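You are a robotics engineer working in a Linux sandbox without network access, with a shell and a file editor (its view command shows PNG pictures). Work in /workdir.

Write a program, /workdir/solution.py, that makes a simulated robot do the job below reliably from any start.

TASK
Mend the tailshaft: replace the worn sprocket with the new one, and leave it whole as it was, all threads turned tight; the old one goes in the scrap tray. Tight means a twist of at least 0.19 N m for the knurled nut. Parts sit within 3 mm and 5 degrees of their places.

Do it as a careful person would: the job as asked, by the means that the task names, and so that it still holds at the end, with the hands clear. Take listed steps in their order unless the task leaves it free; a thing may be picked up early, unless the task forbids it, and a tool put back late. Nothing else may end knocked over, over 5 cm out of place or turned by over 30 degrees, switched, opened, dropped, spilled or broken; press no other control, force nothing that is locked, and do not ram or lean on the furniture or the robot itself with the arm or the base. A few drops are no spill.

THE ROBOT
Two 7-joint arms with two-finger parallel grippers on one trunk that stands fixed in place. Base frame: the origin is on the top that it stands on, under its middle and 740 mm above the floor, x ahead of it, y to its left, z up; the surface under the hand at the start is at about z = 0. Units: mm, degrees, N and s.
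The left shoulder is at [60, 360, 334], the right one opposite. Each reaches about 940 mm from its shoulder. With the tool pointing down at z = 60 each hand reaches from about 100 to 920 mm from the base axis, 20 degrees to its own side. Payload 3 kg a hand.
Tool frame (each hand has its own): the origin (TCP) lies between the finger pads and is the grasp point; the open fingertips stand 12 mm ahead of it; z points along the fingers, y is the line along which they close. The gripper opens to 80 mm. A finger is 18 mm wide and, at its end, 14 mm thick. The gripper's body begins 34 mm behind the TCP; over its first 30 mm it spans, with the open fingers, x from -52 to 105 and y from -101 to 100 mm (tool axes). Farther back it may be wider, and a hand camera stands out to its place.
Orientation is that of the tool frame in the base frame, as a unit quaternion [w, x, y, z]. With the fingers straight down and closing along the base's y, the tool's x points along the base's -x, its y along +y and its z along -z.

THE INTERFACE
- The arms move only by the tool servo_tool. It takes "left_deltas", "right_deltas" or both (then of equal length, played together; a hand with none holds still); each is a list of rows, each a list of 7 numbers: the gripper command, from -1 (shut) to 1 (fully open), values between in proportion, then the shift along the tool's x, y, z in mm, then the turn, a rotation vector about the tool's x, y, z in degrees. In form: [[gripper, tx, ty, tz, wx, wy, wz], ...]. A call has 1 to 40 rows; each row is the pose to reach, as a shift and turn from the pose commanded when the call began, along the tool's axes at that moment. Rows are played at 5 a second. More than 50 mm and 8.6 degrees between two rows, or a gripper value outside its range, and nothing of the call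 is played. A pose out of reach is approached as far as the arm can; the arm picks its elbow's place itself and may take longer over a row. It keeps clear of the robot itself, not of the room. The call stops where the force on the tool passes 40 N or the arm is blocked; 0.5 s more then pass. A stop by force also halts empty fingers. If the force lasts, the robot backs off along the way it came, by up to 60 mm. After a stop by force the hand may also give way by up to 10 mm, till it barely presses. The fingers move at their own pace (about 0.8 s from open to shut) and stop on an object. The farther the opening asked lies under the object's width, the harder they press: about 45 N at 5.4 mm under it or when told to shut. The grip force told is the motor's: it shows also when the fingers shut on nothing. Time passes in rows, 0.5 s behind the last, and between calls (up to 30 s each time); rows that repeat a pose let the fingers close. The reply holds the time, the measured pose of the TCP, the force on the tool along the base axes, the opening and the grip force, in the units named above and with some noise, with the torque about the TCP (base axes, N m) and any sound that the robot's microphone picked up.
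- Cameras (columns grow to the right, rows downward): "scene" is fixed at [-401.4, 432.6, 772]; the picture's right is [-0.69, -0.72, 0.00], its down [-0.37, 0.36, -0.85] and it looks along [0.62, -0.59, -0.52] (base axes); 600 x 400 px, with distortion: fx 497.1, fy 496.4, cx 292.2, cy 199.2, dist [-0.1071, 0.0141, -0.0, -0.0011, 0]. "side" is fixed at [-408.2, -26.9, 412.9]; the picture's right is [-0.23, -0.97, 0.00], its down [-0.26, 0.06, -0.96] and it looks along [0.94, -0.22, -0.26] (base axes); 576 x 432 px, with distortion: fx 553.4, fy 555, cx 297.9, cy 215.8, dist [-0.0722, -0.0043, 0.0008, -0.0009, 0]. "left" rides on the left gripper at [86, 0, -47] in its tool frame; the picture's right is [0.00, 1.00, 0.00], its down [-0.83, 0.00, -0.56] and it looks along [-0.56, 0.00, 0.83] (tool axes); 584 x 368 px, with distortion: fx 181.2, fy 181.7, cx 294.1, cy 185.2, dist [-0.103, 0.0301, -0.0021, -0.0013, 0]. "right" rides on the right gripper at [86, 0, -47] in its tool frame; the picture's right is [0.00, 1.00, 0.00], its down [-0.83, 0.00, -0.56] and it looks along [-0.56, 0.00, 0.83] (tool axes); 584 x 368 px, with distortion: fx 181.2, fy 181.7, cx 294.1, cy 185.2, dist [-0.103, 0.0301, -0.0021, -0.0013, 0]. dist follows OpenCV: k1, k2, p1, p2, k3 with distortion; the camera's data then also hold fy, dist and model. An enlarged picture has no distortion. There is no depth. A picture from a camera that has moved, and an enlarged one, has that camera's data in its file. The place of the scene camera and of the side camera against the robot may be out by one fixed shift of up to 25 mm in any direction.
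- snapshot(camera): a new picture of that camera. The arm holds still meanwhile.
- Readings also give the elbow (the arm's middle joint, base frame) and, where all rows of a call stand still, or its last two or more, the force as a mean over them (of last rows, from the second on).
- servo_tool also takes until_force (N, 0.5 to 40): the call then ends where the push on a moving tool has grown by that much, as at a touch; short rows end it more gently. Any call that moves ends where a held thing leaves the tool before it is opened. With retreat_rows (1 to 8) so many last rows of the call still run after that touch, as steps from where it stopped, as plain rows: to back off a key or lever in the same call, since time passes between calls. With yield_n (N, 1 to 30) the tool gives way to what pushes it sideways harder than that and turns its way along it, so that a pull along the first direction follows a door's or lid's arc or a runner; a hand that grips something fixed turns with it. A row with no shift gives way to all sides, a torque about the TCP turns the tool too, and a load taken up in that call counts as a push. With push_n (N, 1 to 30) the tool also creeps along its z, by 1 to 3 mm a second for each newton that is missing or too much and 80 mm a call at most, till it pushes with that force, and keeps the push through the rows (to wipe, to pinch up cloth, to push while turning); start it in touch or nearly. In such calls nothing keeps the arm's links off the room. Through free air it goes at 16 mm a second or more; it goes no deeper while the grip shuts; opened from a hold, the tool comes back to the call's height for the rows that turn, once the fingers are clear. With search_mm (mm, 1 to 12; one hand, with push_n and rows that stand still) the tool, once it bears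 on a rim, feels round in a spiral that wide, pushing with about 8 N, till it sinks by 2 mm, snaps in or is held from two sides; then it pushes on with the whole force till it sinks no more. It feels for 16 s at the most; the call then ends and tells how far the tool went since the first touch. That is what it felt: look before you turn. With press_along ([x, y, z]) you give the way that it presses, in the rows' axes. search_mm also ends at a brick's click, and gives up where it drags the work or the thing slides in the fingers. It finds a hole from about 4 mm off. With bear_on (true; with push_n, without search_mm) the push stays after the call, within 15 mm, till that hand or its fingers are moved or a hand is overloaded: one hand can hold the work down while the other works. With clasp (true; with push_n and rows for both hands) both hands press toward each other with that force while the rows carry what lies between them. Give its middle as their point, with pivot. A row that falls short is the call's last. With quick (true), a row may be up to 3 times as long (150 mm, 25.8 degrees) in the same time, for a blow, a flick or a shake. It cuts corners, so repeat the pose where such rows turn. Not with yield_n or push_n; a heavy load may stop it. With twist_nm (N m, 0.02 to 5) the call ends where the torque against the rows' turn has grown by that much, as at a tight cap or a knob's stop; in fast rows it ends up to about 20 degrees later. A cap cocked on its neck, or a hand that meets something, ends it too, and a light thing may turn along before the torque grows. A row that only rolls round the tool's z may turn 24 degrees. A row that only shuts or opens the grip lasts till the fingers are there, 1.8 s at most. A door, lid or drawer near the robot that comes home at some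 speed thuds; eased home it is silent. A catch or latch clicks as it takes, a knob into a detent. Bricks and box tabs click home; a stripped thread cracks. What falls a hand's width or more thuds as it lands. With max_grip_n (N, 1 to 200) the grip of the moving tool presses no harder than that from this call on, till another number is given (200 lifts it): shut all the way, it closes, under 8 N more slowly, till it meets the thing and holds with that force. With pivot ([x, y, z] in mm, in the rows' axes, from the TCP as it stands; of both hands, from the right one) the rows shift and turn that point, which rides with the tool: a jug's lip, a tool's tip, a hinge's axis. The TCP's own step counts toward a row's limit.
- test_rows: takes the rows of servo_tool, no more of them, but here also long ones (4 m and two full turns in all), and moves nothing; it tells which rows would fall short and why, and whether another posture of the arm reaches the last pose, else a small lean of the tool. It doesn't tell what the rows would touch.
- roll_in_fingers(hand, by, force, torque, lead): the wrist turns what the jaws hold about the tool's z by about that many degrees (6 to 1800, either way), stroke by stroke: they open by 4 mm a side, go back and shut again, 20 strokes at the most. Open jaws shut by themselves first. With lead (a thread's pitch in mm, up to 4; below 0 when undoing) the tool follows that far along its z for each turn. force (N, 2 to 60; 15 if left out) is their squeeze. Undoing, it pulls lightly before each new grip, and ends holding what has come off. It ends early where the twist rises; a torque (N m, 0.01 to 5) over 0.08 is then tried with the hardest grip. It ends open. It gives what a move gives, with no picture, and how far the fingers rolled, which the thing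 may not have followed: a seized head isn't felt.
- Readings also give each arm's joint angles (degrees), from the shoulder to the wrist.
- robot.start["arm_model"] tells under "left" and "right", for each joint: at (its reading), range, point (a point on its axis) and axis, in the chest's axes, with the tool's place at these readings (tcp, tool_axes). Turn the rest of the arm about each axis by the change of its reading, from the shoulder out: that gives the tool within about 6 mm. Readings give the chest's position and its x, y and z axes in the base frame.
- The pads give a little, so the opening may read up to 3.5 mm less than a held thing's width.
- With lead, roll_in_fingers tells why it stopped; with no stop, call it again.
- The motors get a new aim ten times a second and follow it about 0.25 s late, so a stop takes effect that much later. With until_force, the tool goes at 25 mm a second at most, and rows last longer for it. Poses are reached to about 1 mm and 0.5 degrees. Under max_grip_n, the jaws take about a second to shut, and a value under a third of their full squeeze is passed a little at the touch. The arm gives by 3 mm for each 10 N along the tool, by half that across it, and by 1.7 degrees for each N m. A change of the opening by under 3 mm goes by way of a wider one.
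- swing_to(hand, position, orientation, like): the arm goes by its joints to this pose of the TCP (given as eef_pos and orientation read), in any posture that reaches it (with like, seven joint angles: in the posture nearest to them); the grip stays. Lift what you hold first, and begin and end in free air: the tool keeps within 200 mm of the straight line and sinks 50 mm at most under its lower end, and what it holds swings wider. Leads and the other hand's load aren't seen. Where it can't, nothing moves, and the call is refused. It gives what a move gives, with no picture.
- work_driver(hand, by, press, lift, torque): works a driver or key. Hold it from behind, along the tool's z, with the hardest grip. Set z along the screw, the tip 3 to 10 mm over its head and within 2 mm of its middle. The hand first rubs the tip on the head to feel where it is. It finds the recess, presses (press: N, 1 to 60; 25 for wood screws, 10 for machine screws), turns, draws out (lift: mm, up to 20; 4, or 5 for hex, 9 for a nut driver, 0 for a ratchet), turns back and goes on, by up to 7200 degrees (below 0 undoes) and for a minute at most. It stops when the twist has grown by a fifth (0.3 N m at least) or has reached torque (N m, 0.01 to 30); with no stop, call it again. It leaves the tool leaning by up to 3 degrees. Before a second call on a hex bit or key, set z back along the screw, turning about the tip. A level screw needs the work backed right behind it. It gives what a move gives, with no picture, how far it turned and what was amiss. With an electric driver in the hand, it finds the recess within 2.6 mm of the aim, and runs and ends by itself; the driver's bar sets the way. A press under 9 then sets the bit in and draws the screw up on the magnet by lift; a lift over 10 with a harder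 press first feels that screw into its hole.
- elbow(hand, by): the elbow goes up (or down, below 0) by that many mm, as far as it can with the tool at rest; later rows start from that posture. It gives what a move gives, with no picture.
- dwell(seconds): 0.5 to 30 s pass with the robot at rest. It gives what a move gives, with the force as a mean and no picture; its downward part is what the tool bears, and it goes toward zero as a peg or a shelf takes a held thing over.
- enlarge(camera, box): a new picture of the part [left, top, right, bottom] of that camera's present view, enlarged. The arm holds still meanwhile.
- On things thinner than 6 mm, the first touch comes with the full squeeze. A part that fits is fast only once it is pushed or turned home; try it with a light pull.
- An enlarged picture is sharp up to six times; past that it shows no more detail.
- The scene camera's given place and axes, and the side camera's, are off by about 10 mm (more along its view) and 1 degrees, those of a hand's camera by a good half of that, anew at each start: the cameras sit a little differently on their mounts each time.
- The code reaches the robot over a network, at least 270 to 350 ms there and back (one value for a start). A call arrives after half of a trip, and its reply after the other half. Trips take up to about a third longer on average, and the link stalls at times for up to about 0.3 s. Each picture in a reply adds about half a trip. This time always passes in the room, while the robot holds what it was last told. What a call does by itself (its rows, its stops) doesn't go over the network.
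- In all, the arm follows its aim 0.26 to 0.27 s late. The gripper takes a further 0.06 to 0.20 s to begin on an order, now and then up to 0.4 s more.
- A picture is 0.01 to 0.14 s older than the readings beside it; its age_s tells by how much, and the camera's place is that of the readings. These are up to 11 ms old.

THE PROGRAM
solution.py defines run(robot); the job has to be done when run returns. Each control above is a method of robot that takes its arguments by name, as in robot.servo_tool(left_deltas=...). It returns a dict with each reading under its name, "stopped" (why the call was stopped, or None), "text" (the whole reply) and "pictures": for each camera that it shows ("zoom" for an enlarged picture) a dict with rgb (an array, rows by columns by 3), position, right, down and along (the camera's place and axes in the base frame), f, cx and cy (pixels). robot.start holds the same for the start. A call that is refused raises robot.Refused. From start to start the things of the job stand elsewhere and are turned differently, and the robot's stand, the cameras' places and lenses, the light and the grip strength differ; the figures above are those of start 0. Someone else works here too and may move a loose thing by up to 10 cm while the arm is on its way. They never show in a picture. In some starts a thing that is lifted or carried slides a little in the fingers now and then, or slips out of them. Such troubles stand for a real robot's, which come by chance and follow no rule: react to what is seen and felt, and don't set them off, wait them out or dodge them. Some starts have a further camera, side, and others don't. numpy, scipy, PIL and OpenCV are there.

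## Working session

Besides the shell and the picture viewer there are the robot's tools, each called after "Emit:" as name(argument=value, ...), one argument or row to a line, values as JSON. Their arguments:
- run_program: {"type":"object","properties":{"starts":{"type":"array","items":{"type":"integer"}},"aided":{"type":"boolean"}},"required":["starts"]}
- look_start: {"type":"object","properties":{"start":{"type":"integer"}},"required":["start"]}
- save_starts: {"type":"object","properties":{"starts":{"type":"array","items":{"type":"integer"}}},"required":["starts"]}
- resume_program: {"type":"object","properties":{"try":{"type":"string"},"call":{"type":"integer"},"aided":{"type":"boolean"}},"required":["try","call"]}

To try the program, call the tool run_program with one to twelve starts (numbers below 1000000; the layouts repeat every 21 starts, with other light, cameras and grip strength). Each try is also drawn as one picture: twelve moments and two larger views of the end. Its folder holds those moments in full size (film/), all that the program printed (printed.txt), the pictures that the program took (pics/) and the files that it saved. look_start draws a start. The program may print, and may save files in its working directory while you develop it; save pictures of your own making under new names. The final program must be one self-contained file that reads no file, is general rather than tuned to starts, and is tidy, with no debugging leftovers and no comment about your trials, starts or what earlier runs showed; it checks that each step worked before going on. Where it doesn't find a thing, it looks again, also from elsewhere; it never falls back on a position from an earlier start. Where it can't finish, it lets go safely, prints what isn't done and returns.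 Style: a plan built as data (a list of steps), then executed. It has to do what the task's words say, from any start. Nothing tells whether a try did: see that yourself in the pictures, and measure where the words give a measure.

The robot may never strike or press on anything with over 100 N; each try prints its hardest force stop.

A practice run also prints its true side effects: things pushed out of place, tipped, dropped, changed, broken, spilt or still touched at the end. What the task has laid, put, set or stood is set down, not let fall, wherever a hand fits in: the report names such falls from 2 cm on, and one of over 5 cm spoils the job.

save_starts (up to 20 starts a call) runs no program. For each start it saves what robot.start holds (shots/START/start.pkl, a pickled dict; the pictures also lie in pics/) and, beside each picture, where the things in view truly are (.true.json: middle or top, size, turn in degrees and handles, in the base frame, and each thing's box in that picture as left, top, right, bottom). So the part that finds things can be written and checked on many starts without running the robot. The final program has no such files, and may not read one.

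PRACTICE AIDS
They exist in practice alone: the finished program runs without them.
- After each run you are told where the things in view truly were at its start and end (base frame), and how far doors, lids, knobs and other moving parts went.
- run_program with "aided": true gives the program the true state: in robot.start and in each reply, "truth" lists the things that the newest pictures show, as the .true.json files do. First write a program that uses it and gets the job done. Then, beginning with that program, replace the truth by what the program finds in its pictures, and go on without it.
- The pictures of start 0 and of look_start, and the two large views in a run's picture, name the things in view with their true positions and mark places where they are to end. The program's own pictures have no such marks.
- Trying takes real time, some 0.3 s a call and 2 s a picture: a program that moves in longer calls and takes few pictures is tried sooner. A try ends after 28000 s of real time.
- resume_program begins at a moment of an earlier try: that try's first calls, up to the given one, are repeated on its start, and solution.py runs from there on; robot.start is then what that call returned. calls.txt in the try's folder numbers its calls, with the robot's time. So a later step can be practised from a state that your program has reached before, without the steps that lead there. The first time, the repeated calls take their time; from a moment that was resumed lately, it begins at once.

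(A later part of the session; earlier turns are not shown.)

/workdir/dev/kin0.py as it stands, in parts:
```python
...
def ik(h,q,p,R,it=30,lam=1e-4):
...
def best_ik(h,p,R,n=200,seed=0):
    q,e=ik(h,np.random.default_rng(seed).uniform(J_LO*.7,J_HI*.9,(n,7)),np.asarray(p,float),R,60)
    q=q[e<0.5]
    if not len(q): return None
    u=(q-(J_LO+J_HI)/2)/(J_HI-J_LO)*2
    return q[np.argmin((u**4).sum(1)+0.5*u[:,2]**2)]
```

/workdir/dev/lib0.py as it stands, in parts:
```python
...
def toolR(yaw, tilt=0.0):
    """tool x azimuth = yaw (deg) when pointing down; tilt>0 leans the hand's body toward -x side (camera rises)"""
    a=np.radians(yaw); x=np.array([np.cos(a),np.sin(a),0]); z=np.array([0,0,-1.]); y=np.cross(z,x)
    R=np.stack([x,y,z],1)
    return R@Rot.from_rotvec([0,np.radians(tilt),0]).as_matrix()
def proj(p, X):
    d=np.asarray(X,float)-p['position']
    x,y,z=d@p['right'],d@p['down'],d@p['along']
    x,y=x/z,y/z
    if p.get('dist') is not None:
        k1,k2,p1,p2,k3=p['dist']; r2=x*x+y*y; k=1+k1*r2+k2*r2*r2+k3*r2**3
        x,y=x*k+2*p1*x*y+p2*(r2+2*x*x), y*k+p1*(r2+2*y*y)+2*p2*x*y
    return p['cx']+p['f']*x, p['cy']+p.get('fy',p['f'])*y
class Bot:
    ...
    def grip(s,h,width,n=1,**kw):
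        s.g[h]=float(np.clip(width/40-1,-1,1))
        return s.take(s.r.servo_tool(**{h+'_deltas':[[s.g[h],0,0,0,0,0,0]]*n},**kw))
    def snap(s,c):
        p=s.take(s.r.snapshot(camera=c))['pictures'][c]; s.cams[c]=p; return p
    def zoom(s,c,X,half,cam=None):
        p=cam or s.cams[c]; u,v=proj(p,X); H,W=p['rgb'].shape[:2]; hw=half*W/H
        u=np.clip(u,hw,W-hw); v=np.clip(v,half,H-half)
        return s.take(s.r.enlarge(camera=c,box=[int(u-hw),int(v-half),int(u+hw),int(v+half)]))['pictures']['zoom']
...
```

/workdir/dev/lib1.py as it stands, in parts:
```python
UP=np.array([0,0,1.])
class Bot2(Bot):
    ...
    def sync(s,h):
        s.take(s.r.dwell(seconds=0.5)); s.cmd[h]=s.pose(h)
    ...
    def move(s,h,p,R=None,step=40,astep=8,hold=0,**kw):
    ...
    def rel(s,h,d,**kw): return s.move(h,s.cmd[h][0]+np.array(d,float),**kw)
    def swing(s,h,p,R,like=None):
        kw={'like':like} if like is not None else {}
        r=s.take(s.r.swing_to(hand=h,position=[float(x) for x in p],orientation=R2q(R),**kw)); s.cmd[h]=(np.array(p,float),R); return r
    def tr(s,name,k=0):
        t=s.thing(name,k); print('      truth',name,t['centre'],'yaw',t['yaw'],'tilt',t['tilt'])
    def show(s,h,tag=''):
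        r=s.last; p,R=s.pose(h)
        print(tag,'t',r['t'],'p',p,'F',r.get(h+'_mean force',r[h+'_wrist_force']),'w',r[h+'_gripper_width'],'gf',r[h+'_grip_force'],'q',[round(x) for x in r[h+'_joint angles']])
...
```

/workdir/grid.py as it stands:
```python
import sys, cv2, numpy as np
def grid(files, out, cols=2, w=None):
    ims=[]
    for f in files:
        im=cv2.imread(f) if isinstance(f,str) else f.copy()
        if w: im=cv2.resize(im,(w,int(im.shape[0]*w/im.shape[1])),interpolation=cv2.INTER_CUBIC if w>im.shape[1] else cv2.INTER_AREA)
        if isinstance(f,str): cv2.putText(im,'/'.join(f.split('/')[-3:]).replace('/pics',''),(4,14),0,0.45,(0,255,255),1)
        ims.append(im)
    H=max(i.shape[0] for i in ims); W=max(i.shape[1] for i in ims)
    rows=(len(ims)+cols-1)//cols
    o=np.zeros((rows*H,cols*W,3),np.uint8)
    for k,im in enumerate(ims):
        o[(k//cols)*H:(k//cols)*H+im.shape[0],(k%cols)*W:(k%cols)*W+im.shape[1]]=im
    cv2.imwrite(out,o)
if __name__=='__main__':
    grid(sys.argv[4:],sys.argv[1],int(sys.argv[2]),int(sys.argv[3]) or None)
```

View /workdir/viz/g.png

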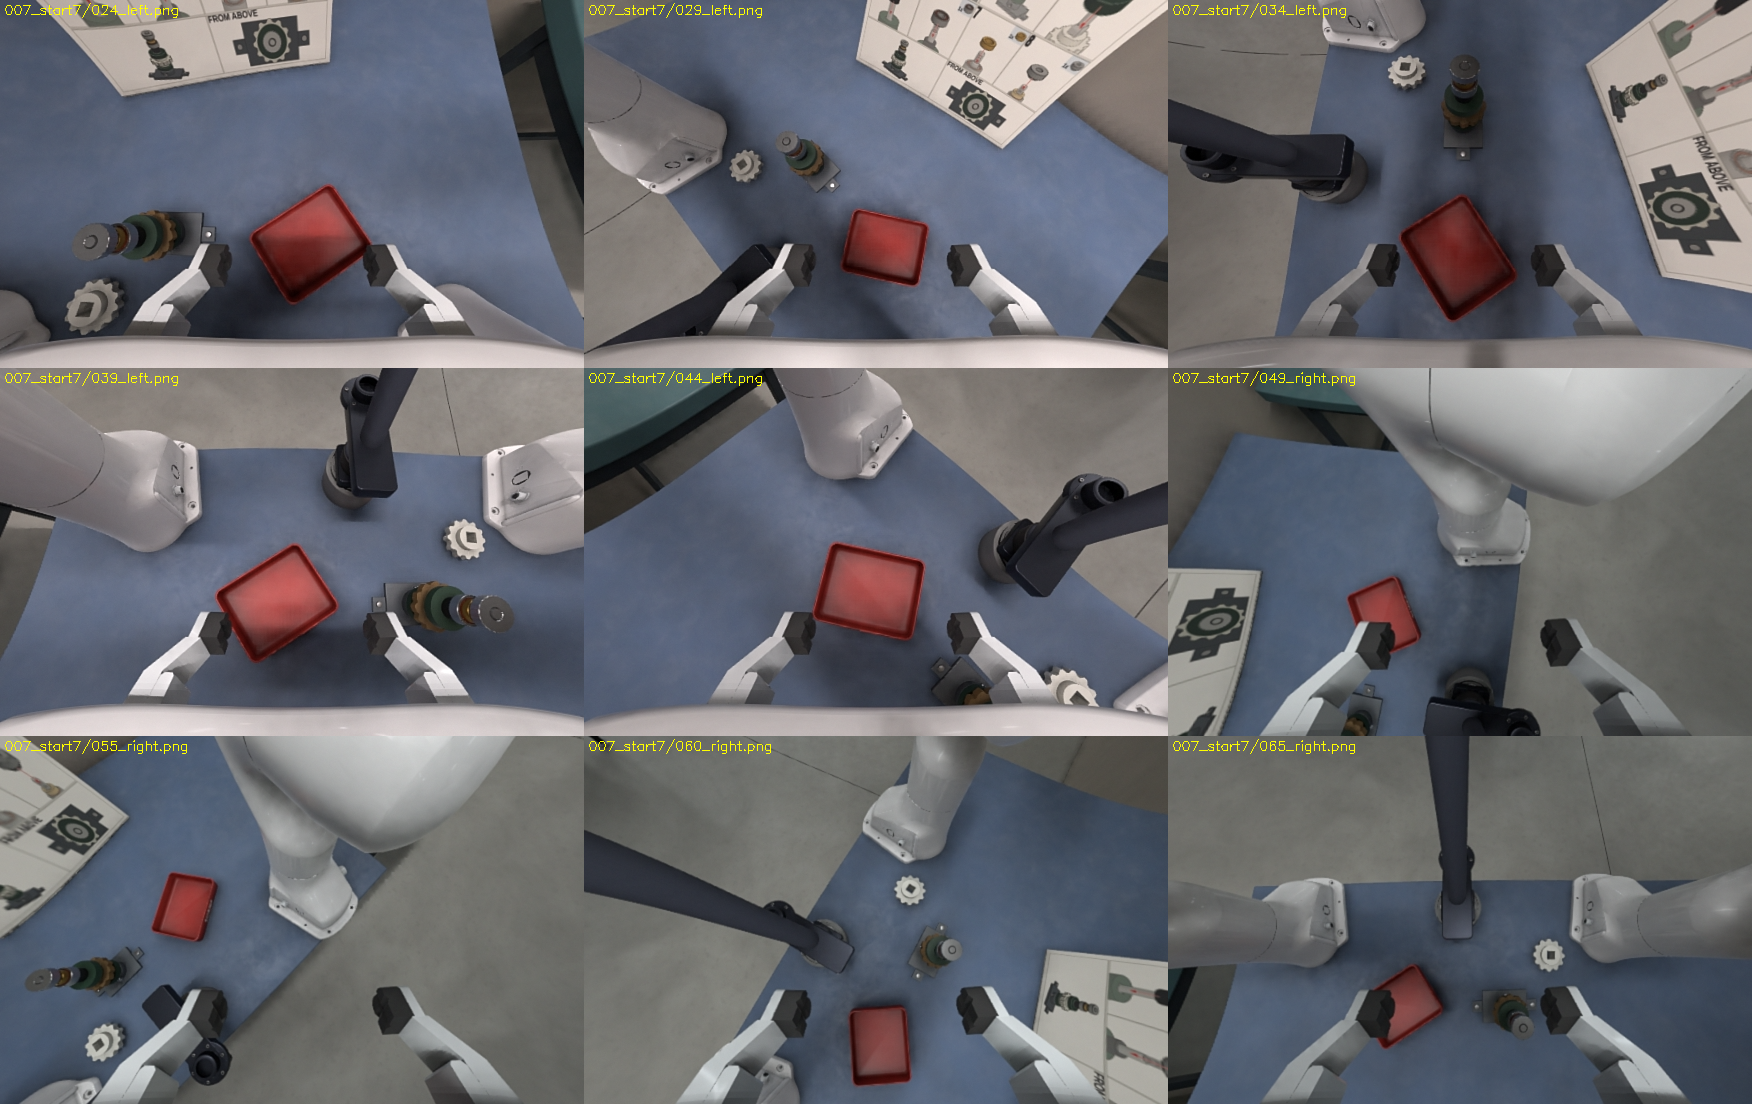

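```bash
cd /workdir; cat > dev/util.py <<'EOF'
exec(open('/workdir/dev/lib0.py').read())
def load(path):
    p=json.load(open(path.replace('.png','.json'))); p={k:(np.array(v) if isinstance(v,list) else v) for k,v in p.items()}
    p['rgb']=cv2.imread(path)[:,:,::-1].copy(); return p
def ortho(p,z,x0,x1,y0,y1,s=1.0,grid=50):
    X,Y=np.meshgrid(np.arange(x1,x0,-s),np.arange(y1,y0,-s),indexing='ij')
    P=np.stack([X,Y,np.full_like(X,z)],-1); u,v=proj(p,P)
    im=cv2.remap(p['rgb'][:,:,::-1],u.astype('f4'),v.astype('f4'),cv2.INTER_CUBIC)
    if grid:
        o=im.copy()
        for x in np.arange(np.ceil(x0/grid)*grid,x1,grid):
            r=int((x1-x)/s); cv2.line(o,(0,r),(im.shape[1],r),(0,255,255),1); cv2.putText(im,str(int(x)),(2,r-2),0,0.4,(0,255,255))
        for y in np.arange(np.ceil(y0/grid)*grid,y1,grid):
            c=int((y1-y)/s); cv2.line(o,(c,0),(c,im.shape[0]),(0,255,255),1); cv2.putText(im,str(int(y)),(c+2,12),0,0.4,(0,255,255))
        im=cv2.addWeighted(im,0.8,o,0.2,0)
    return im
def ray(p,u,v):
    pt=np.array([[[u,v]]],float); K=np.array([[p['f'],0,p['cx']],[0,p.get('fy',p['f']),p['cy']],[0,0,1]])
    x,y=cv2.undistortPoints(pt,K,np.array(p.get('dist',np.zeros(5)),float))[0,0]
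    d=x*p['right']+y*p['down']+p['along']; return d/np.linalg.norm(d)
EOF
python3 -c "
exec(open('dev/util.py').read())
d='runs/007_start7/pics/'
a=ortho(load(d+'065_right.png'),0.,-200,300,-500,500,1.1); b=ortho(load(d+'039_left.png'),0.,-200,300,-500,500,1.1)
c=ortho(load(d+'034_left.png'),100.,-200,300,-500,500,1.1); e=ortho(load(d+'060_right.png'),100.,-200,300,-500,500,1.1)
f=ortho(load(d+'039_left.png'),100.,-200,300,-500,500,1.1); g=ortho(load(d+'049_right.png'),0.,-200,300,-500,500,1.1)
cv2.imwrite('viz/g.png',np.vstack([np.hstack([a,b]),np.hstack([c,e]),np.hstack([f,g])]))
"
```

```text
(no output)
```

View /workdir/viz/g.png

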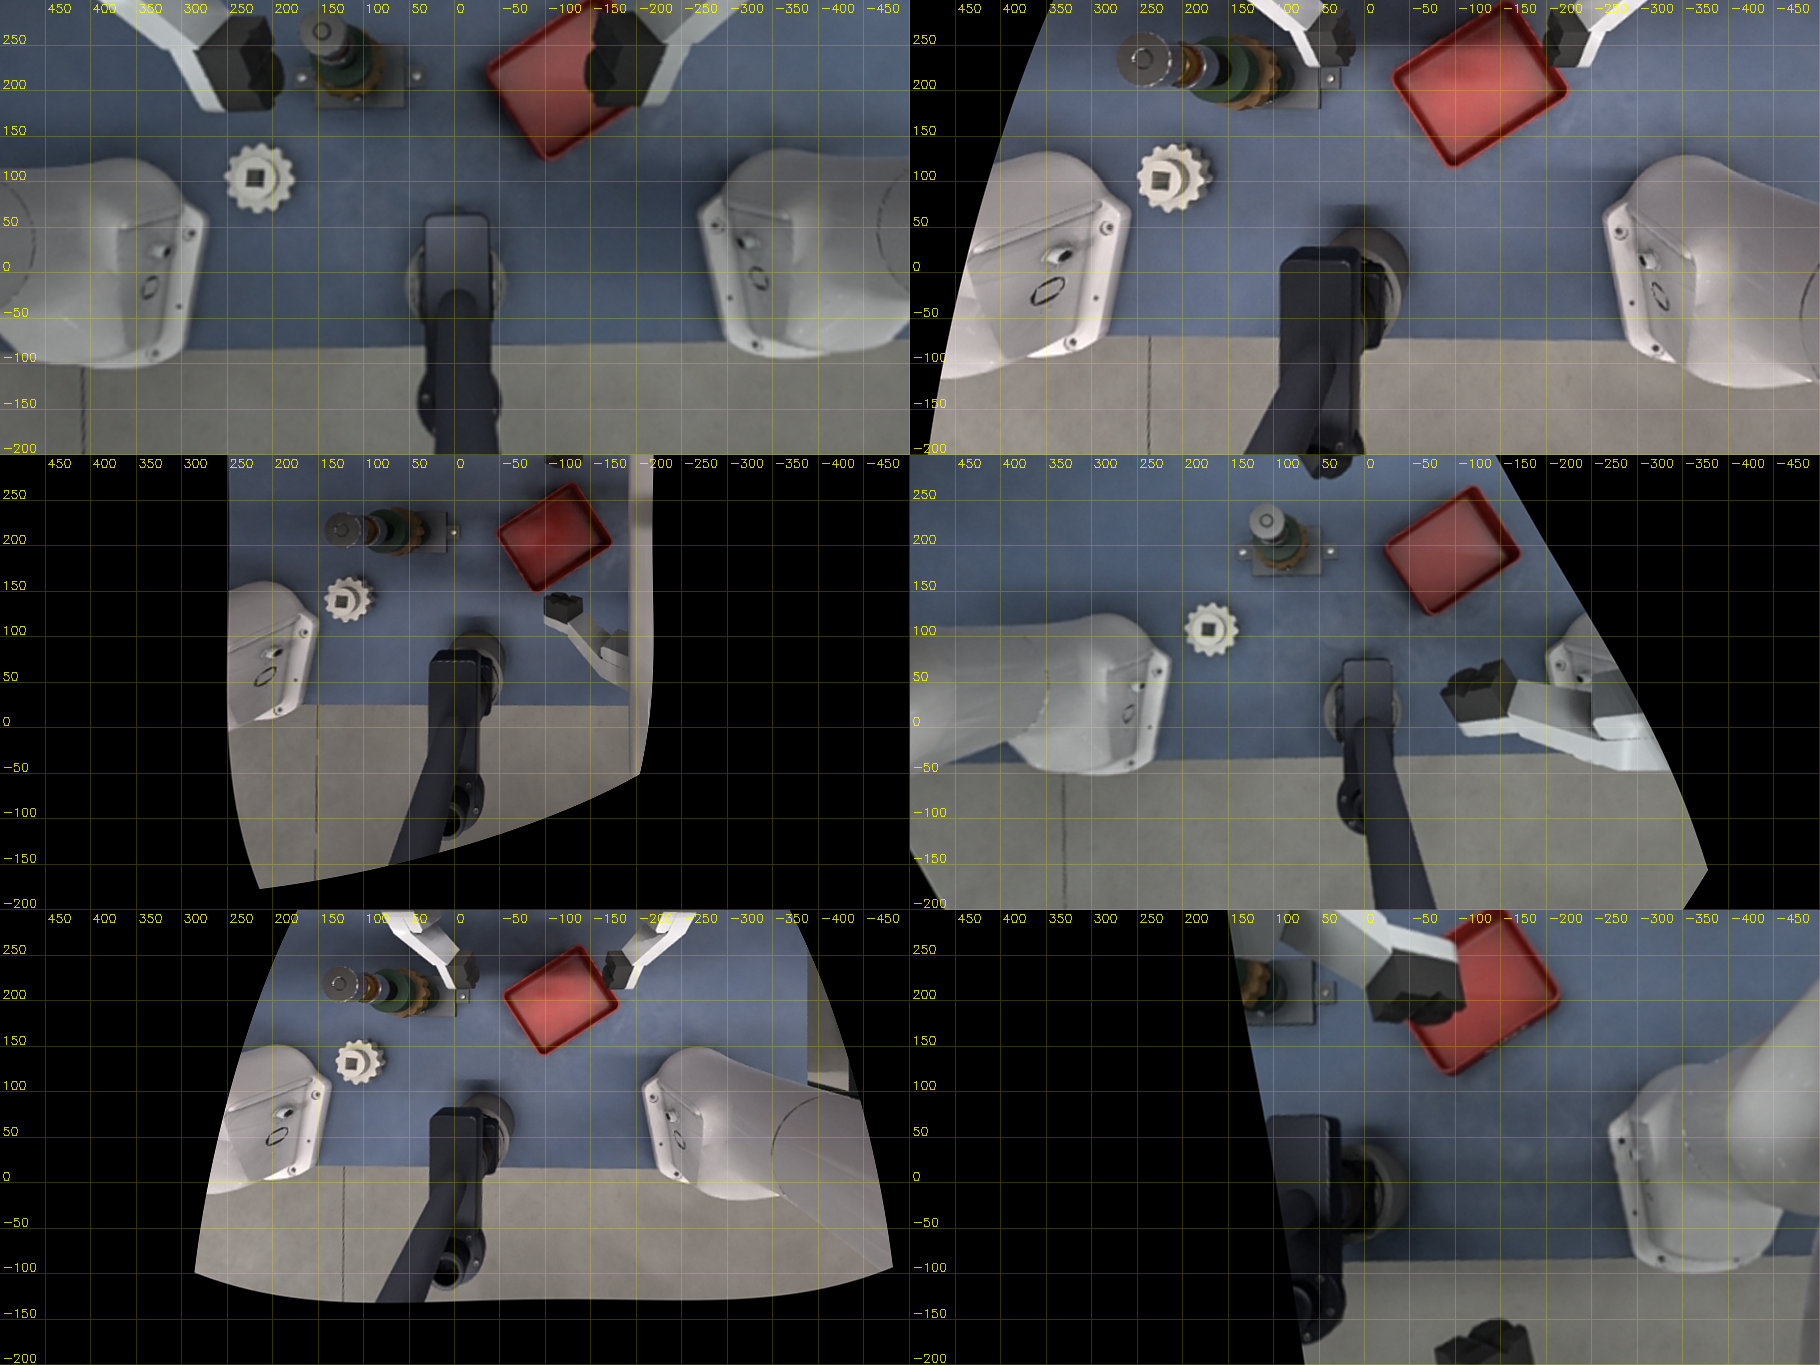

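```bash
cd /workdir; cat >> dev/util.py <<'EOF'
import glob
def start(s): return pickle.load(open(f'/workdir/shots/{s}/start.pkl','rb'))
def truth(s):
    T={}
    for k in (s%21,s%21+21,s%21+42):
        for f in glob.glob(f'/workdir/shots/{k}/pics/*.true.json'):
            for t in json.load(open(f))['things']:
                n=t['name']
                if n=='guide disc' and t['centre'][2]<50: continue
                c=t.get('centre',t.get('top')); T[n]=(np.array(c[:2]),t['yaw'])
    return T
EOF
python3 -c "
exec(open('dev/util.py').read())
for s in range(21):
    T=truth(s); c,y=T['knurled nut']; a=np.radians(y); M=np.array([[np.cos(a),np.sin(a)],[-np.sin(a),np.cos(a)]])
    print(s,c,y,'| bases',(M@(np.array([60,360])-c)).round(),(M@(np.array([60,-360])-c)).round(),'|',*[(n[:4],tuple(T[n][0].tolist()),T[n][1],(M@(T[n][0]-c)).round().tolist()) for n in ('scrap tray','leaflet') if n in T], (M@(T['new sprocket'][0]-c)).round())
ims=[]
for s,c in ((12,'scene'),(13,'scene'),(11,'right'),(13,'side'),(7,'left'),(2,'scene')):
    p=start(s)['pictures'][c]; T=truth(s); c0,y=T['knurled nut']; a=np.radians(y); M=np.array([[np.cos(a),-np.sin(a),0],[np.sin(a),np.cos(a),0],[0,0,1]])
    q=dict(p); q['position']=M.T@(p['position']-np.array([*c0,0]))
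    for k in ('right','down','along'): q[k]=M.T@p[k]
    ims.append(ortho(q,0.,-1000,1000,-500,900,3.0,100))
cv2.imwrite('viz/g.png',np.vstack([np.hstack(ims[:3]),np.hstack(ims[3:])]))
"
```

```text
0 [ 223. -202.] -45.0 | bases [-513.  282.] [  -4. -227.] | ('scra', (370.0, -308.0), -46.0, [179.0, 29.0]) ('leaf', (507.0, 10.0), -62.0, [51.0, 351.0]) [-21. 114.]
1 [215.   0.] -90.0 | bases [-360. -155.] [ 360. -155.] | ('scra', (220.0, -212.0), -101.0, [212.0, 5.0]) ('leaf', (555.0, 98.0), -73.0, [-98.0, 340.0]) [-212.  112.]
2 [ 152. -131.] -45.0 | bases [-412.  282.] [  97. -227.] | ('scra', (260.0, -276.0), -61.0, [179.0, -26.0]) ('leaf', (446.0, -17.0), -25.0, [127.0, 288.0]) [ -37. -120.]
3 [ 223. -202.] -45.0 | bases [-513.  282.] [  -4. -227.] | ('scra', (371.0, -396.0), -70.0, [242.0, -33.0]) ('leaf', (504.0, -107.0), -41.0, [132.0, 266.0]) [-197.   84.]
4 [ 223. -202.] -45.0 | bases [-513.  282.] [  -4. -227.] | ('scra', (383.0, -404.0), -74.0, [256.0, -30.0]) ('leaf', (474.0, -113.0), -56.0, [115.0, 240.0]) [-111.   39.]
5 [ 215. -100.] -90.0 | bases [-460. -155.] [ 260. -155.] | ('scra', (276.0, -343.0), -110.0, [243.0, 61.0]) ('leaf', (548.0, -15.0), -92.0, [-85.0, 333.0]) [-151.  -15.]
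6 [ 223. -202.] -45.0 | bases [-513.  282.] [  -4. -227.] | ('scra', (435.0, -346.0), -35.0, [252.0, 48.0]) ('leaf', (416.0, 3.0), -47.0, [-8.0, 281.0]) [-123.   96.]
7 [215. 100.] -90.0 | bases [-260. -155.] [ 460. -155.] | ('scra', (207.0, -126.0), -57.0, [226.0, -8.0]) ('leaf', (605.0, 53.0), -79.0, [47.0, 390.0]) [-102. -108.]
8 [215.   0.] -90.0 | bases [-360. -155.] [ 360. -155.] | ('scra', (269.0, -249.0), -105.0, [249.0, 54.0]) ('leaf', (546.0, -100.0), -97.0, [100.0, 331.0]) [  24. -115.]
9 [131.  11.] 45.0 | bases [197. 297.] [-313. -212.] | ('scra', (303.0, 79.0), 81.0, [170.0, -74.0]) [-189.  -54.]
10 [ 223. -202.] -45.0 | bases [-513.  282.] [  -4. -227.] | ('scra', (448.0, -339.0), -63.0, [256.0, 62.0]) ('leaf', (468.0, -39.0), -45.0, [58.0, 288.0]) [-254.  153.]
11 [223. 202.] -135.0 | bases [   4. -227.] [513. 282.] | ('scra', (66.0, 162.0), -138.0, [139.0, -83.0]) [-158.  -35.]
12 [165. -50.] -90.0 | bases [-410. -105.] [ 310. -105.] | ('scra', (272.0, -204.0), -101.0, [154.0, 107.0]) ('leaf', (549.0, -33.0), -96.0, [-17.0, 384.0]) [-221.   29.]
13 [131.  11.] 45.0 | bases [197. 297.] [-313. -212.] | ('scra', (289.0, 59.0), 31.0, [146.0, -78.0]) [-305.   -5.]
14 [223. 202.] -135.0 | bases [   4. -227.] [513. 282.] | ('scra', (64.0, 164.0), -141.0, [139.0, -86.0]) [-142. -180.]
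15 [ 223. -202.] -45.0 | bases [-513.  282.] [  -4. -227.] | ('scra', (393.0, -329.0), -74.0, [210.0, 30.0]) ('leaf', (476.0, -26.0), -27.0, [54.0, 303.0]) [-13.  91.]
16 [ 223. -202.] -45.0 | bases [-513.  282.] [  -4. -227.] | ('scra', (401.0, -312.0), -81.0, [204.0, 48.0]) ('leaf', (487.0, 28.0), -34.0, [24.0, 349.0]) [-144.  -59.]
17 [223. 202.] -135.0 | bases [   4. -227.] [513. 282.] | ('scra', (38.0, 179.0), -116.0, [147.0, -115.0]) [-137.   -4.]
18 [215. 100.] -90.0 | bases [-260. -155.] [ 460. -155.] | ('scra', (186.0, -164.0), -78.0, [264.0, -29.0]) ('leaf', (585.0, -21.0), -99.0, [121.0, 370.0]) [ 74. -99.]
19 [215. -50.] -90.0 | bases [-410. -155.] [ 310. -155.] | ('scra', (357.0, -214.0), -75.0, [164.0, 142.0]) ('leaf', (582.0, -100.0), -89.0, [50.0, 367.0]) [-121.  -10.]
20 [ 223. -202.] -45.0 | bases [-513.  282.] [  -4. -227.] | ('scra', (451.0, -316.0), -54.0, [242.0, 81.0]) ('leaf', (481.0, -2.0), -53.0, [41.0, 324.0]) [-136.   73.]
```

View /workdir/viz/g.png

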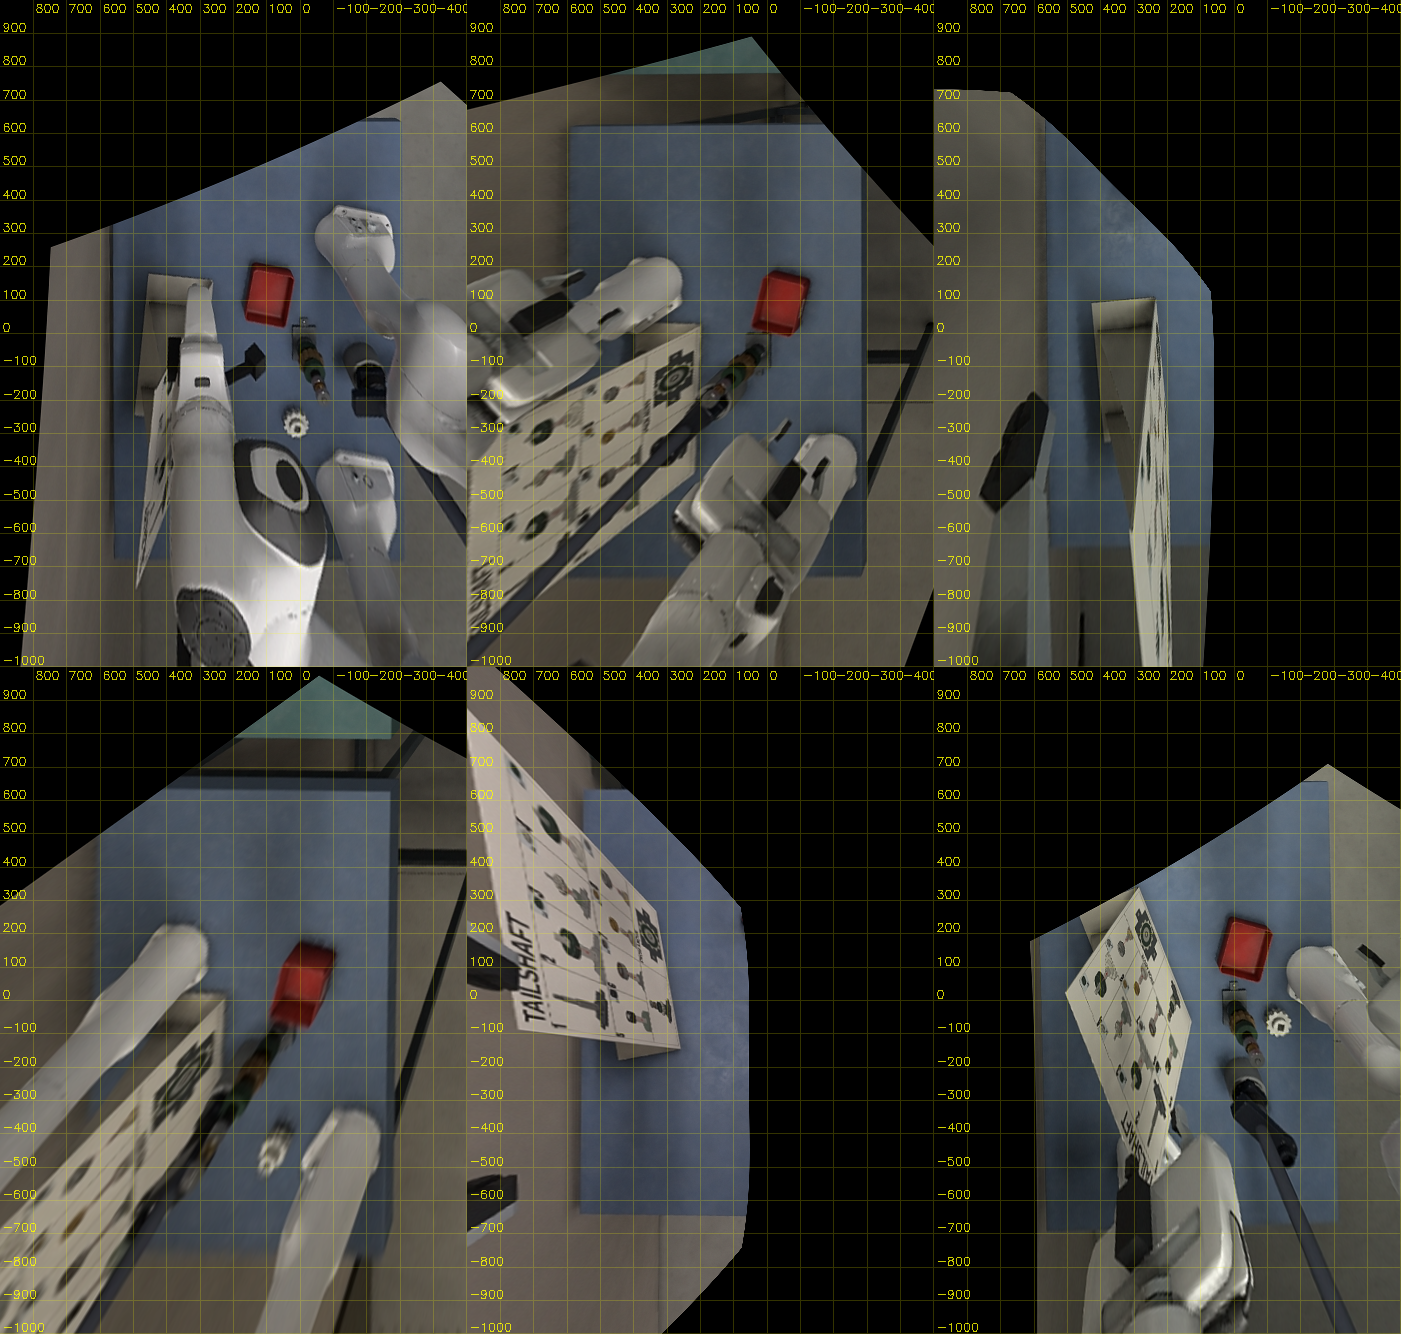

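```bash
cd /workdir
cat > dev/e5.py <<'EOF'
def run(robot):
    b=Bot2(robot); h='right'; b.cams=dict(CAMS)
    S=np.array([215.,-100.,0])
    def sw(h,p,R,low=None):
        q=best_ik(h,p if low is None else low,R); 
        if low is not None:
            for f in np.linspace(0,1,12): q=ik(h,q,np.array(low)*(1-f)+np.array(p)*f,R,4)[0][0]
        b.swing(h,p,R,[float(x) for x in q])
    def down(spot,z0): b.move(h,[*spot,z0]); b.move(h,[*spot,0],step=3,until_force=3); b.show(h,' down')
    b.rel(h,[0,0,60]); sw(h,[360,-220,260],toolR(200),[360,-220,20]); down((360,-220),25)
    b.grip(h,55); b.rel(h,[0,0,50],hold=1); b.snap(h); b.zoom(h,[360,-220,10],40); b.rel(h,[0,0,250]); sw(h,[200,-650,400],toolR(115))
    h='left'; R=toolR(135)
    sw(h,S+UP*300,R,S+UP*100)
    for name,z,w,spot in (('thrust collar',119.3,26,(345,-120)),('shaft bearing',107.5,35,(345,-50)),('spacer sleeve',98.5,28,(345,20))):
        b.g[h]=(w+16)/40-1
        b.move(h,S+UP*165,hold=1)
        b.move(h,S+UP*z,step=10,hold=1); b.show(h,name)
        b.grip(h,0,max_grip_n=20); b.show(h,' grip')
        b.move(h,S+UP*165,step=8,hold=1); b.tr(name)
        b.snap(h); b.zoom(h,b.cmd[h][0]-UP*8,45)
        b.move(h,[*spot,165]); down(spot,30)
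        b.grip(h,w+16); b.rel(h,[0,0,50],hold=1); b.snap(h); b.zoom(h,[*spot,10],40); b.tr(name); b.move(h,[*spot,170])
    b.g[h]=1.0
    R=toolR(180,45); fw=np.array([-1,0,0.])
    b.move(h,[300,-50,280]); sw(h,S+UP*280,R,S+UP*60); b.move(h,S+UP*170,hold=1); b.show(h,'tilted')
    b.snap(h); b.zoom(h,S+UP*100,40)
    for name,z,spot in (('guide disc',81.5,(320,150)),('worn sprocket',58,(260,240))):
        P=S-fw*2.5
        b.move(h,P+UP*150); b.move(h,P+UP*z,step=5,until_force=4); b.show(h,name)
        b.zoom('scene',S+UP*100,50)
        b.grip(h,0,max_grip_n=30); b.show(h,' grip'); b.sync(h); b.show(h)
        b.move(h,P+UP*175,step=4,until_force=15); b.show(h,' up'); b.snap(h); b.zoom(h,S+UP*170,70);  b.tr(name)
        b.move(h,[*spot,175],toolR(225,45)); down(spot,45)
        b.grip(h,80); b.rel(h,[0,0,50],hold=1); b.snap(h); b.zoom(h,[*spot,10],50); b.tr(name); b.move(h,[*spot,175])
        b.move(h,S+UP*175,R,hold=1); b.snap(h); b.zoom(h,S+UP*100,40)
EOF
python3 - <<'EOF'
import pickle, numpy as np
d=pickle.load(open('/workdir/shots/5/start.pkl','rb'))['pictures']
s='CAMS={'
for c in ('scene','side'):
    p=d[c]; s+=f"'{c}':dict("+','.join(f"{k}=np.array({p[k].tolist()})" for k in ('position','right','down','along','dist'))+','+','.join(f"{k}={p[k]}" for k in ('f','fy','cx','cy'))+f",rgb=np.zeros({p['rgb'].shape})),"
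open('/workdir/dev/cams5.py','w').write(s+'}\n')
EOF
cat dev/lib0.py dev/lib1.py dev/kin0.py dev/cams5.py dev/e5.py > solution.py
```

```text
(no output)
```

Emit:
resume_program(
  try="runs/005_start5",
  call=15,
  aided=true,
)

```text
start 5: the program crashed; ended at 190 s after 2 calls; force stops 0; side effects: ts nut is still touched; picture: runs/008_start5/film.png
truly, at the start (base frame, mm): guide disc middle [215.0, -100.0, 32.0], turned -90.0 degrees; new sprocket middle [200.0, 51.0, 14.0], turned -117.0 degrees; guide disc middle [215.0, -100.0, 72.0], turned -90.0 degrees; spacer sleeve middle [215.0, -100.0, 86.0], turned -90.0 degrees; shaft bearing middle [215.0, -100.0, 100.0], turned -90.0 degrees; thrust collar middle [215.0, -100.0, 110.0], turned -90.0 degrees; knurled nut middle [215.0, -100.0, 122.0], turned -90.0 degrees; worn sprocket middle [215.0, -100.0, 52.0], turned -90.0 degrees; scrap tray top [276.0, -343.0, 4.0], turned -110.0 degrees; leaflet middle [548.0, -15.0, 133.0], turned -92.0 degrees; scrap tray middle [276.0, -343.0, 15.0], turned -110.0 degrees
truly, at the end (base frame, mm): guide disc middle [215.0, -100.0, 32.0], turned -90.0 degrees; new sprocket middle [200.0, 51.0, 14.0], turned -117.0 degrees; guide disc middle [215.0, -100.0, 72.0], turned -90.0 degrees; spacer sleeve middle [215.0, -100.0, 86.0], turned -90.0 degrees; shaft bearing middle [215.0, -100.0, 100.0], turned -90.0 degrees; thrust collar middle [215.0, -100.0, 110.0], turned -90.0 degrees; knurled nut middle [217.0, -99.0, 198.0], turned -77.0 degrees; worn sprocket middle [215.0, -100.0, 52.0], turned -90.0 degrees; scrap tray top [276.0, -343.0, 4.0], turned -110.0 degrees; scrap tray middle [276.0, -343.0, 15.0], turned -110.0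 degrees; leaflet middle [548.0, -15.0, 133.0], turned -92.0 degrees
Traceback (most recent call last):
  File "solution.py", line 144, in run
    b.rel(h,[0,0,60]); sw(h,[360,-220,260],toolR(200),[360,-220,20]); down((360,-220),25)
                       ~~^^^^^^^^^^^^^^^^^^^^^^^^^^^^^^^^^^^^^^^^^^^
  File "solution.py", line 142, in sw
    b.swing(h,p,R,[float(x) for x in q])
    ~~~~~~~^^^^^^^^^^^^^^^^^^^^^^^^^^^^^
  File "solution.py", line 85, in swing
    r=s.take(s.r.swing_to(hand=h,position=[float(x) for x in p],orientation=R2q(R),**kw)); s.cmd[h]=(np.array(p,float),R); return r
             ~~~~~~~~~~~~^^^^^^^^^^^^^^^^^^^^^^^^^^^^^^^^^^^^^^^^^^^^^^^^^^^^^^^^^^^^^^^
Refused: it found no way there; nothing moved
```

```bash
cd /workdir; d=$(ls -d runs/* | tail -1); echo $d; grep -v "^    | stopped\|stops so far\|^   stopped\|^   at" $d/printed.txt | cut -c1-170 | head -24;  python3 grid.py viz/g.png 4 480 $d/pics/*zoom.png
```

```text
runs/008_start5
Traceback (most recent call last):
  File "solution.py", line 144, in run
    b.rel(h,[0,0,60]); sw(h,[360,-220,260],toolR(200),[360,-220,20]); down((360,-220),25)
                       ~~^^^^^^^^^^^^^^^^^^^^^^^^^^^^^^^^^^^^^^^^^^^
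  File "solution.py", line 142, in sw
    b.swing(h,p,R,[float(x) for x in q])
    ~~~~~~~^^^^^^^^^^^^^^^^^^^^^^^^^^^^^
  File "solution.py", line 85, in swing
    r=s.take(s.r.swing_to(hand=h,position=[float(x) for x in p],orientation=R2q(R),**kw)); s.cmd[h]=(np.array(p,float),R); return r
             ~~~~~~~~~~~~^^^^^^^^^^^^^^^^^^^^^^^^^^^^^^^^^^^^^^^^^^^^^^^^^^^^^^^^^^^^^^^
Refused: it found no way there; nothing moved[ WARN:0@0.009] global loadsave.cpp:275 findDecoder imread_('runs/008_start5/pics/*zoom.png'): can't open/read file: check file path/integrity
Traceback (most recent call last):
  File "/workdir/grid.py", line 16, in <module>
    grid(sys.argv[4:],sys.argv[1],int(sys.argv[2]),int(sys.argv[3]) or None)
    ~~~~^^^^^^^^^^^^^^^^^^^^^^^^^^^^^^^^^^^^^^^^^^^^^^^^^^^^^^^^^^^^^^^^^^^^
  File "/workdir/grid.py", line 6, in grid
    if w: im=cv2.resize(im,(w,int(im.shape[0]*w/im.shape[1])),interpolation=cv2.INTER_CUBIC if w>im.shape[1] else cv2.INTER_AREA)
                                  ^^^^^^^^
AttributeError: 'NoneType' object has no attribute 'shape'
```

View /workdir/viz/g.png

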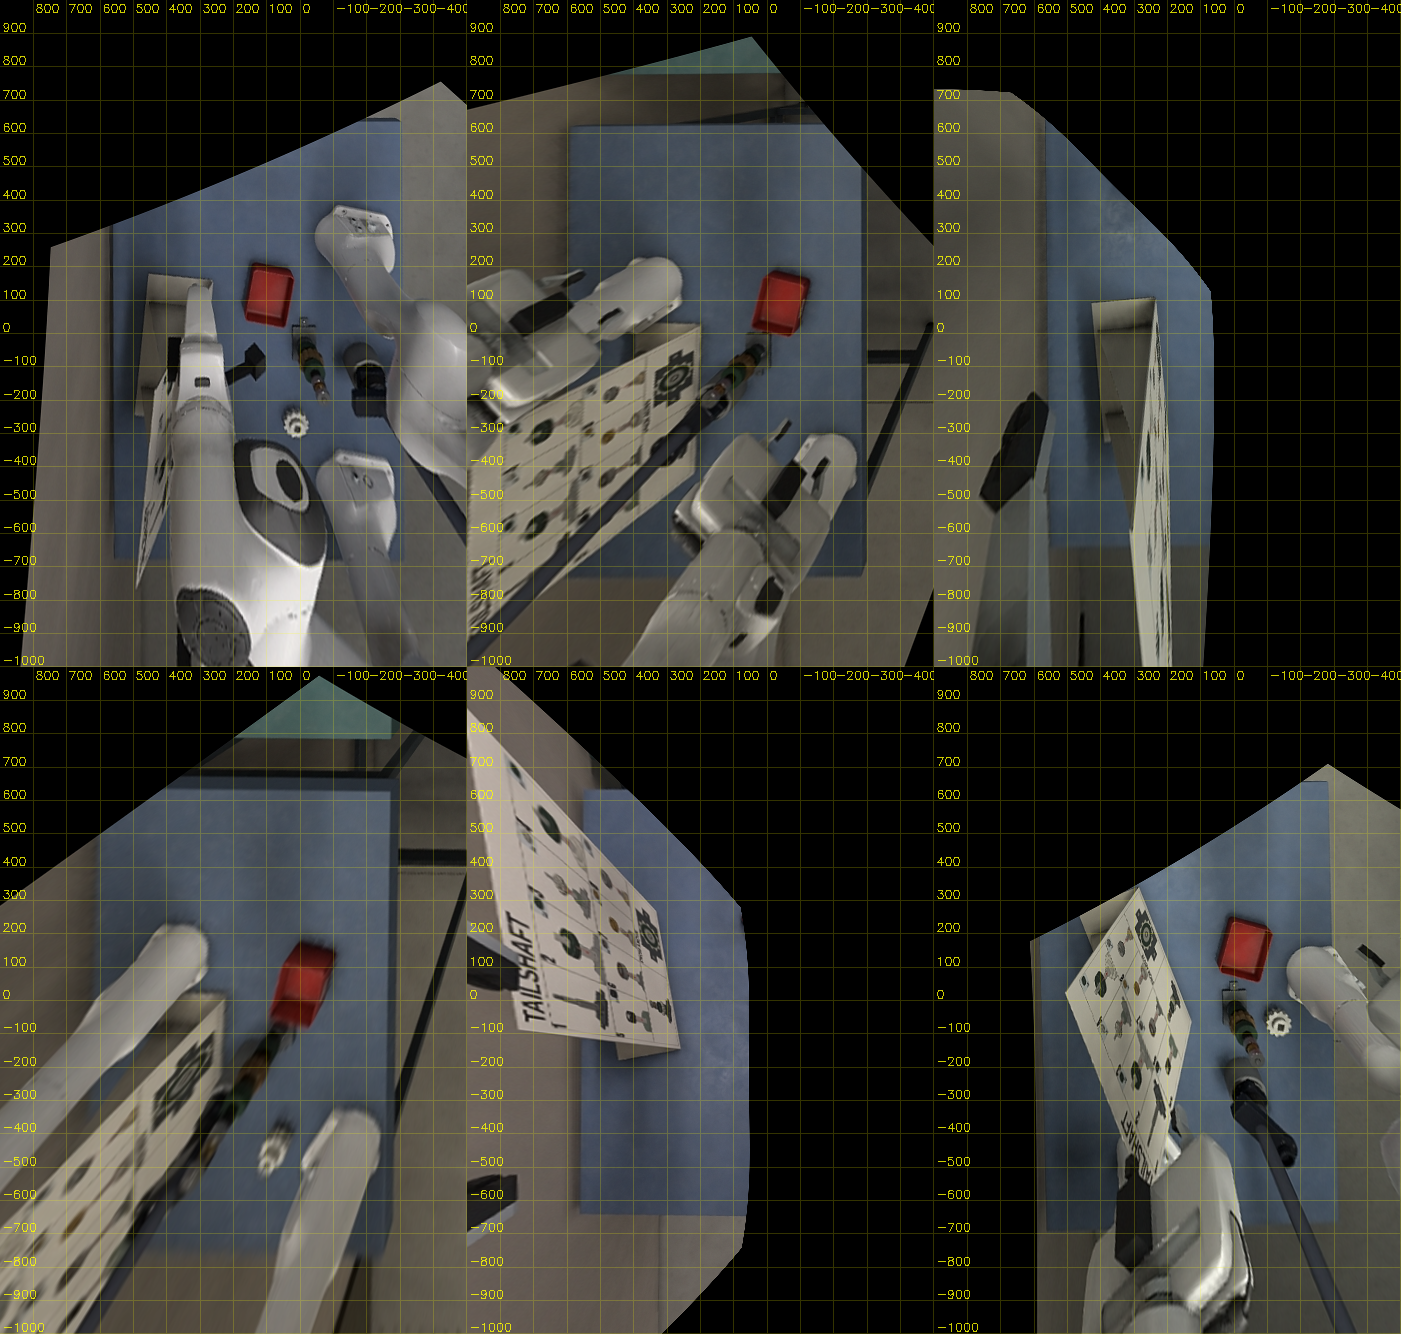

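```bash
cd /workdir; python3 - <<'EOF'
s=open('dev/e5.py').read()
s=s.replace("b.rel(h,[0,0,60]); sw(h,[360,-220,260],toolR(200),[360,-220,20]);","b.rel(h,[0,0,60]); b.move(h,[360,-200,280]); b.move(h,[360,-200,280],b.cmd[h][1]@Rot.from_rotvec([0,0,2.5]).as_matrix()); b.show(h); sw(h,[360,-220,260],toolR(200),[360,-220,20]);")
open('dev/e5.py','w').write(s)
EOF
cat dev/lib0.py dev/lib1.py dev/kin0.py dev/cams5.py dev/e5.py > solution.py
```

```text
(no output)
```

Emit:
resume_program(
  try="runs/005_start5",
  call=15,
  aided=true,
)

```text
start 5: the program crashed; ended at 196 s after 4 calls; force stops 0; side effects: ts nut is still touched; picture: runs/009_start5/film.png
truly, at the start (base frame, mm): guide disc middle [215.0, -100.0, 32.0], turned -90.0 degrees; new sprocket middle [200.0, 51.0, 14.0], turned -117.0 degrees; guide disc middle [215.0, -100.0, 72.0], turned -90.0 degrees; spacer sleeve middle [215.0, -100.0, 86.0], turned -90.0 degrees; shaft bearing middle [215.0, -100.0, 100.0], turned -90.0 degrees; thrust collar middle [215.0, -100.0, 110.0], turned -90.0 degrees; knurled nut middle [215.0, -100.0, 122.0], turned -90.0 degrees; worn sprocket middle [215.0, -100.0, 52.0], turned -90.0 degrees; scrap tray top [276.0, -343.0, 4.0], turned -110.0 degrees; leaflet middle [548.0, -15.0, 133.0], turned -92.0 degrees; scrap tray middle [276.0, -343.0, 15.0], turned -110.0 degrees
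truly, at the end (base frame, mm): guide disc middle [215.0, -100.0, 32.0], turned -90.0 degrees; new sprocket middle [200.0, 51.0, 14.0], turned -117.0 degrees; guide disc middle [215.0, -100.0, 72.0], turned -90.0 degrees; spacer sleeve middle [215.0, -100.0, 86.0], turned -90.0 degrees; shaft bearing middle [215.0, -100.0, 100.0], turned -90.0 degrees; thrust collar middle [215.0, -100.0, 110.0], turned -90.0 degrees; knurled nut middle [360.0, -200.0, 276.0], turned 140.0 degrees; worn sprocket middle [215.0, -100.0, 52.0], turned -90.0 degrees; scrap tray top [276.0, -343.0, 4.0], turned -110.0 degrees; scrap tray middle [276.0, -343.0, 15.0], turned -110.0 degrees; leaflet middle [548.0, -15.0, 133.0], turned -92.0 degrees
 t 195.5 p [ 360.  -199.7  279.9] F [-0.6, -0.1, -0.7] w 35.9 gf 19.5 q [72, -46, -44, 158, -33, 63, -83]
Traceback (most recent call last):
  File "solution.py", line 144, in run
    b.rel(h,[0,0,60]); b.move(h,[360,-200,280]); b.move(h,[360,-200,280],b.cmd[h][1]@Rot.from_rotvec([0,0,2.5]).as_matrix()); b.show(h); sw(h,[360,-220,260],toolR(200),[360,-220,20]); down((360,-220),25)
                                                                                                                                         ~~^^^^^^^^^^^^^^^^^^^^^^^^^^^^^^^^^^^^^^^^^^^
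  File "solution.py", line 142, in sw
    b.swing(h,p,R,[float(x) for x in q])
    ~~~~~~~^^^^^^^^^^^^^^^^^^^^^^^^^^^^^
  File "solution.py", line 85, in swing
    r=s.take(s.r.swing_to(hand=h,position=[float(x) for x in p],orientation=R2q(R),**kw)); s.cmd[h]=(np.array(p,float),R); return r
             ~~~~~~~~~~~~^^^^^^^^^^^^^^^^^^^^^^^^^^^^^^^^^^^^^^^^^^^^^^^^^^^^^^^^^^^^^^^
Refused: it found no way there; nothing moved
```

```bash
cd /workdir; d=$(ls -d runs/* | tail -1); echo $d; grep -v "^    | stopped\|stops so far\|^   stopped\|^   at" $d/printed.txt | cut -c1-170 | head -24;  python3 grid.py viz/g.png 4 440 $d/pics/*zoom.png
```

```text
runs/009_start5
 t 195.5 p [ 360.  -199.7  279.9] F [-0.6, -0.1, -0.7] w 35.9 gf 19.5 q [72, -46, -44, 158, -33, 63, -83]
Traceback (most recent call last):
  File "solution.py", line 144, in run
    b.rel(h,[0,0,60]); b.move(h,[360,-200,280]); b.move(h,[360,-200,280],b.cmd[h][1]@Rot.from_rotvec([0,0,2.5]).as_matrix()); b.show(h); sw(h,[360,-220,260],toolR(200),[3
                                                                                                                                         ~~^^^^^^^^^^^^^^^^^^^^^^^^^^^^^^^
  File "solution.py", line 142, in sw
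    b.swing(h,p,R,[float(x) for x in q])
    ~~~~~~~^^^^^^^^^^^^^^^^^^^^^^^^^^^^^
  File "solution.py", line 85, in swing
    r=s.take(s.r.swing_to(hand=h,position=[float(x) for x in p],orientation=R2q(R),**kw)); s.cmd[h]=(np.array(p,float),R); return r
             ~~~~~~~~~~~~^^^^^^^^^^^^^^^^^^^^^^^^^^^^^^^^^^^^^^^^^^^^^^^^^^^^^^^^^^^^^^^
Refused: it found no way there; nothing moved[ WARN:0@0.007] global loadsave.cpp:275 findDecoder imread_('runs/009_start5/pics/*zoom.png'): can't open/read file: check file path/integrity
Traceback (most recent call last):
  File "/workdir/grid.py", line 16, in <module>
    grid(sys.argv[4:],sys.argv[1],int(sys.argv[2]),int(sys.argv[3]) or None)
    ~~~~^^^^^^^^^^^^^^^^^^^^^^^^^^^^^^^^^^^^^^^^^^^^^^^^^^^^^^^^^^^^^^^^^^^^
  File "/workdir/grid.py", line 6, in grid
    if w: im=cv2.resize(im,(w,int(im.shape[0]*w/im.shape[1])),interpolation=cv2.INTER_CUBIC if w>im.shape[1] else cv2.INTER_AREA)
                                  ^^^^^^^^
AttributeError: 'NoneType' object has no attribute 'shape'
```

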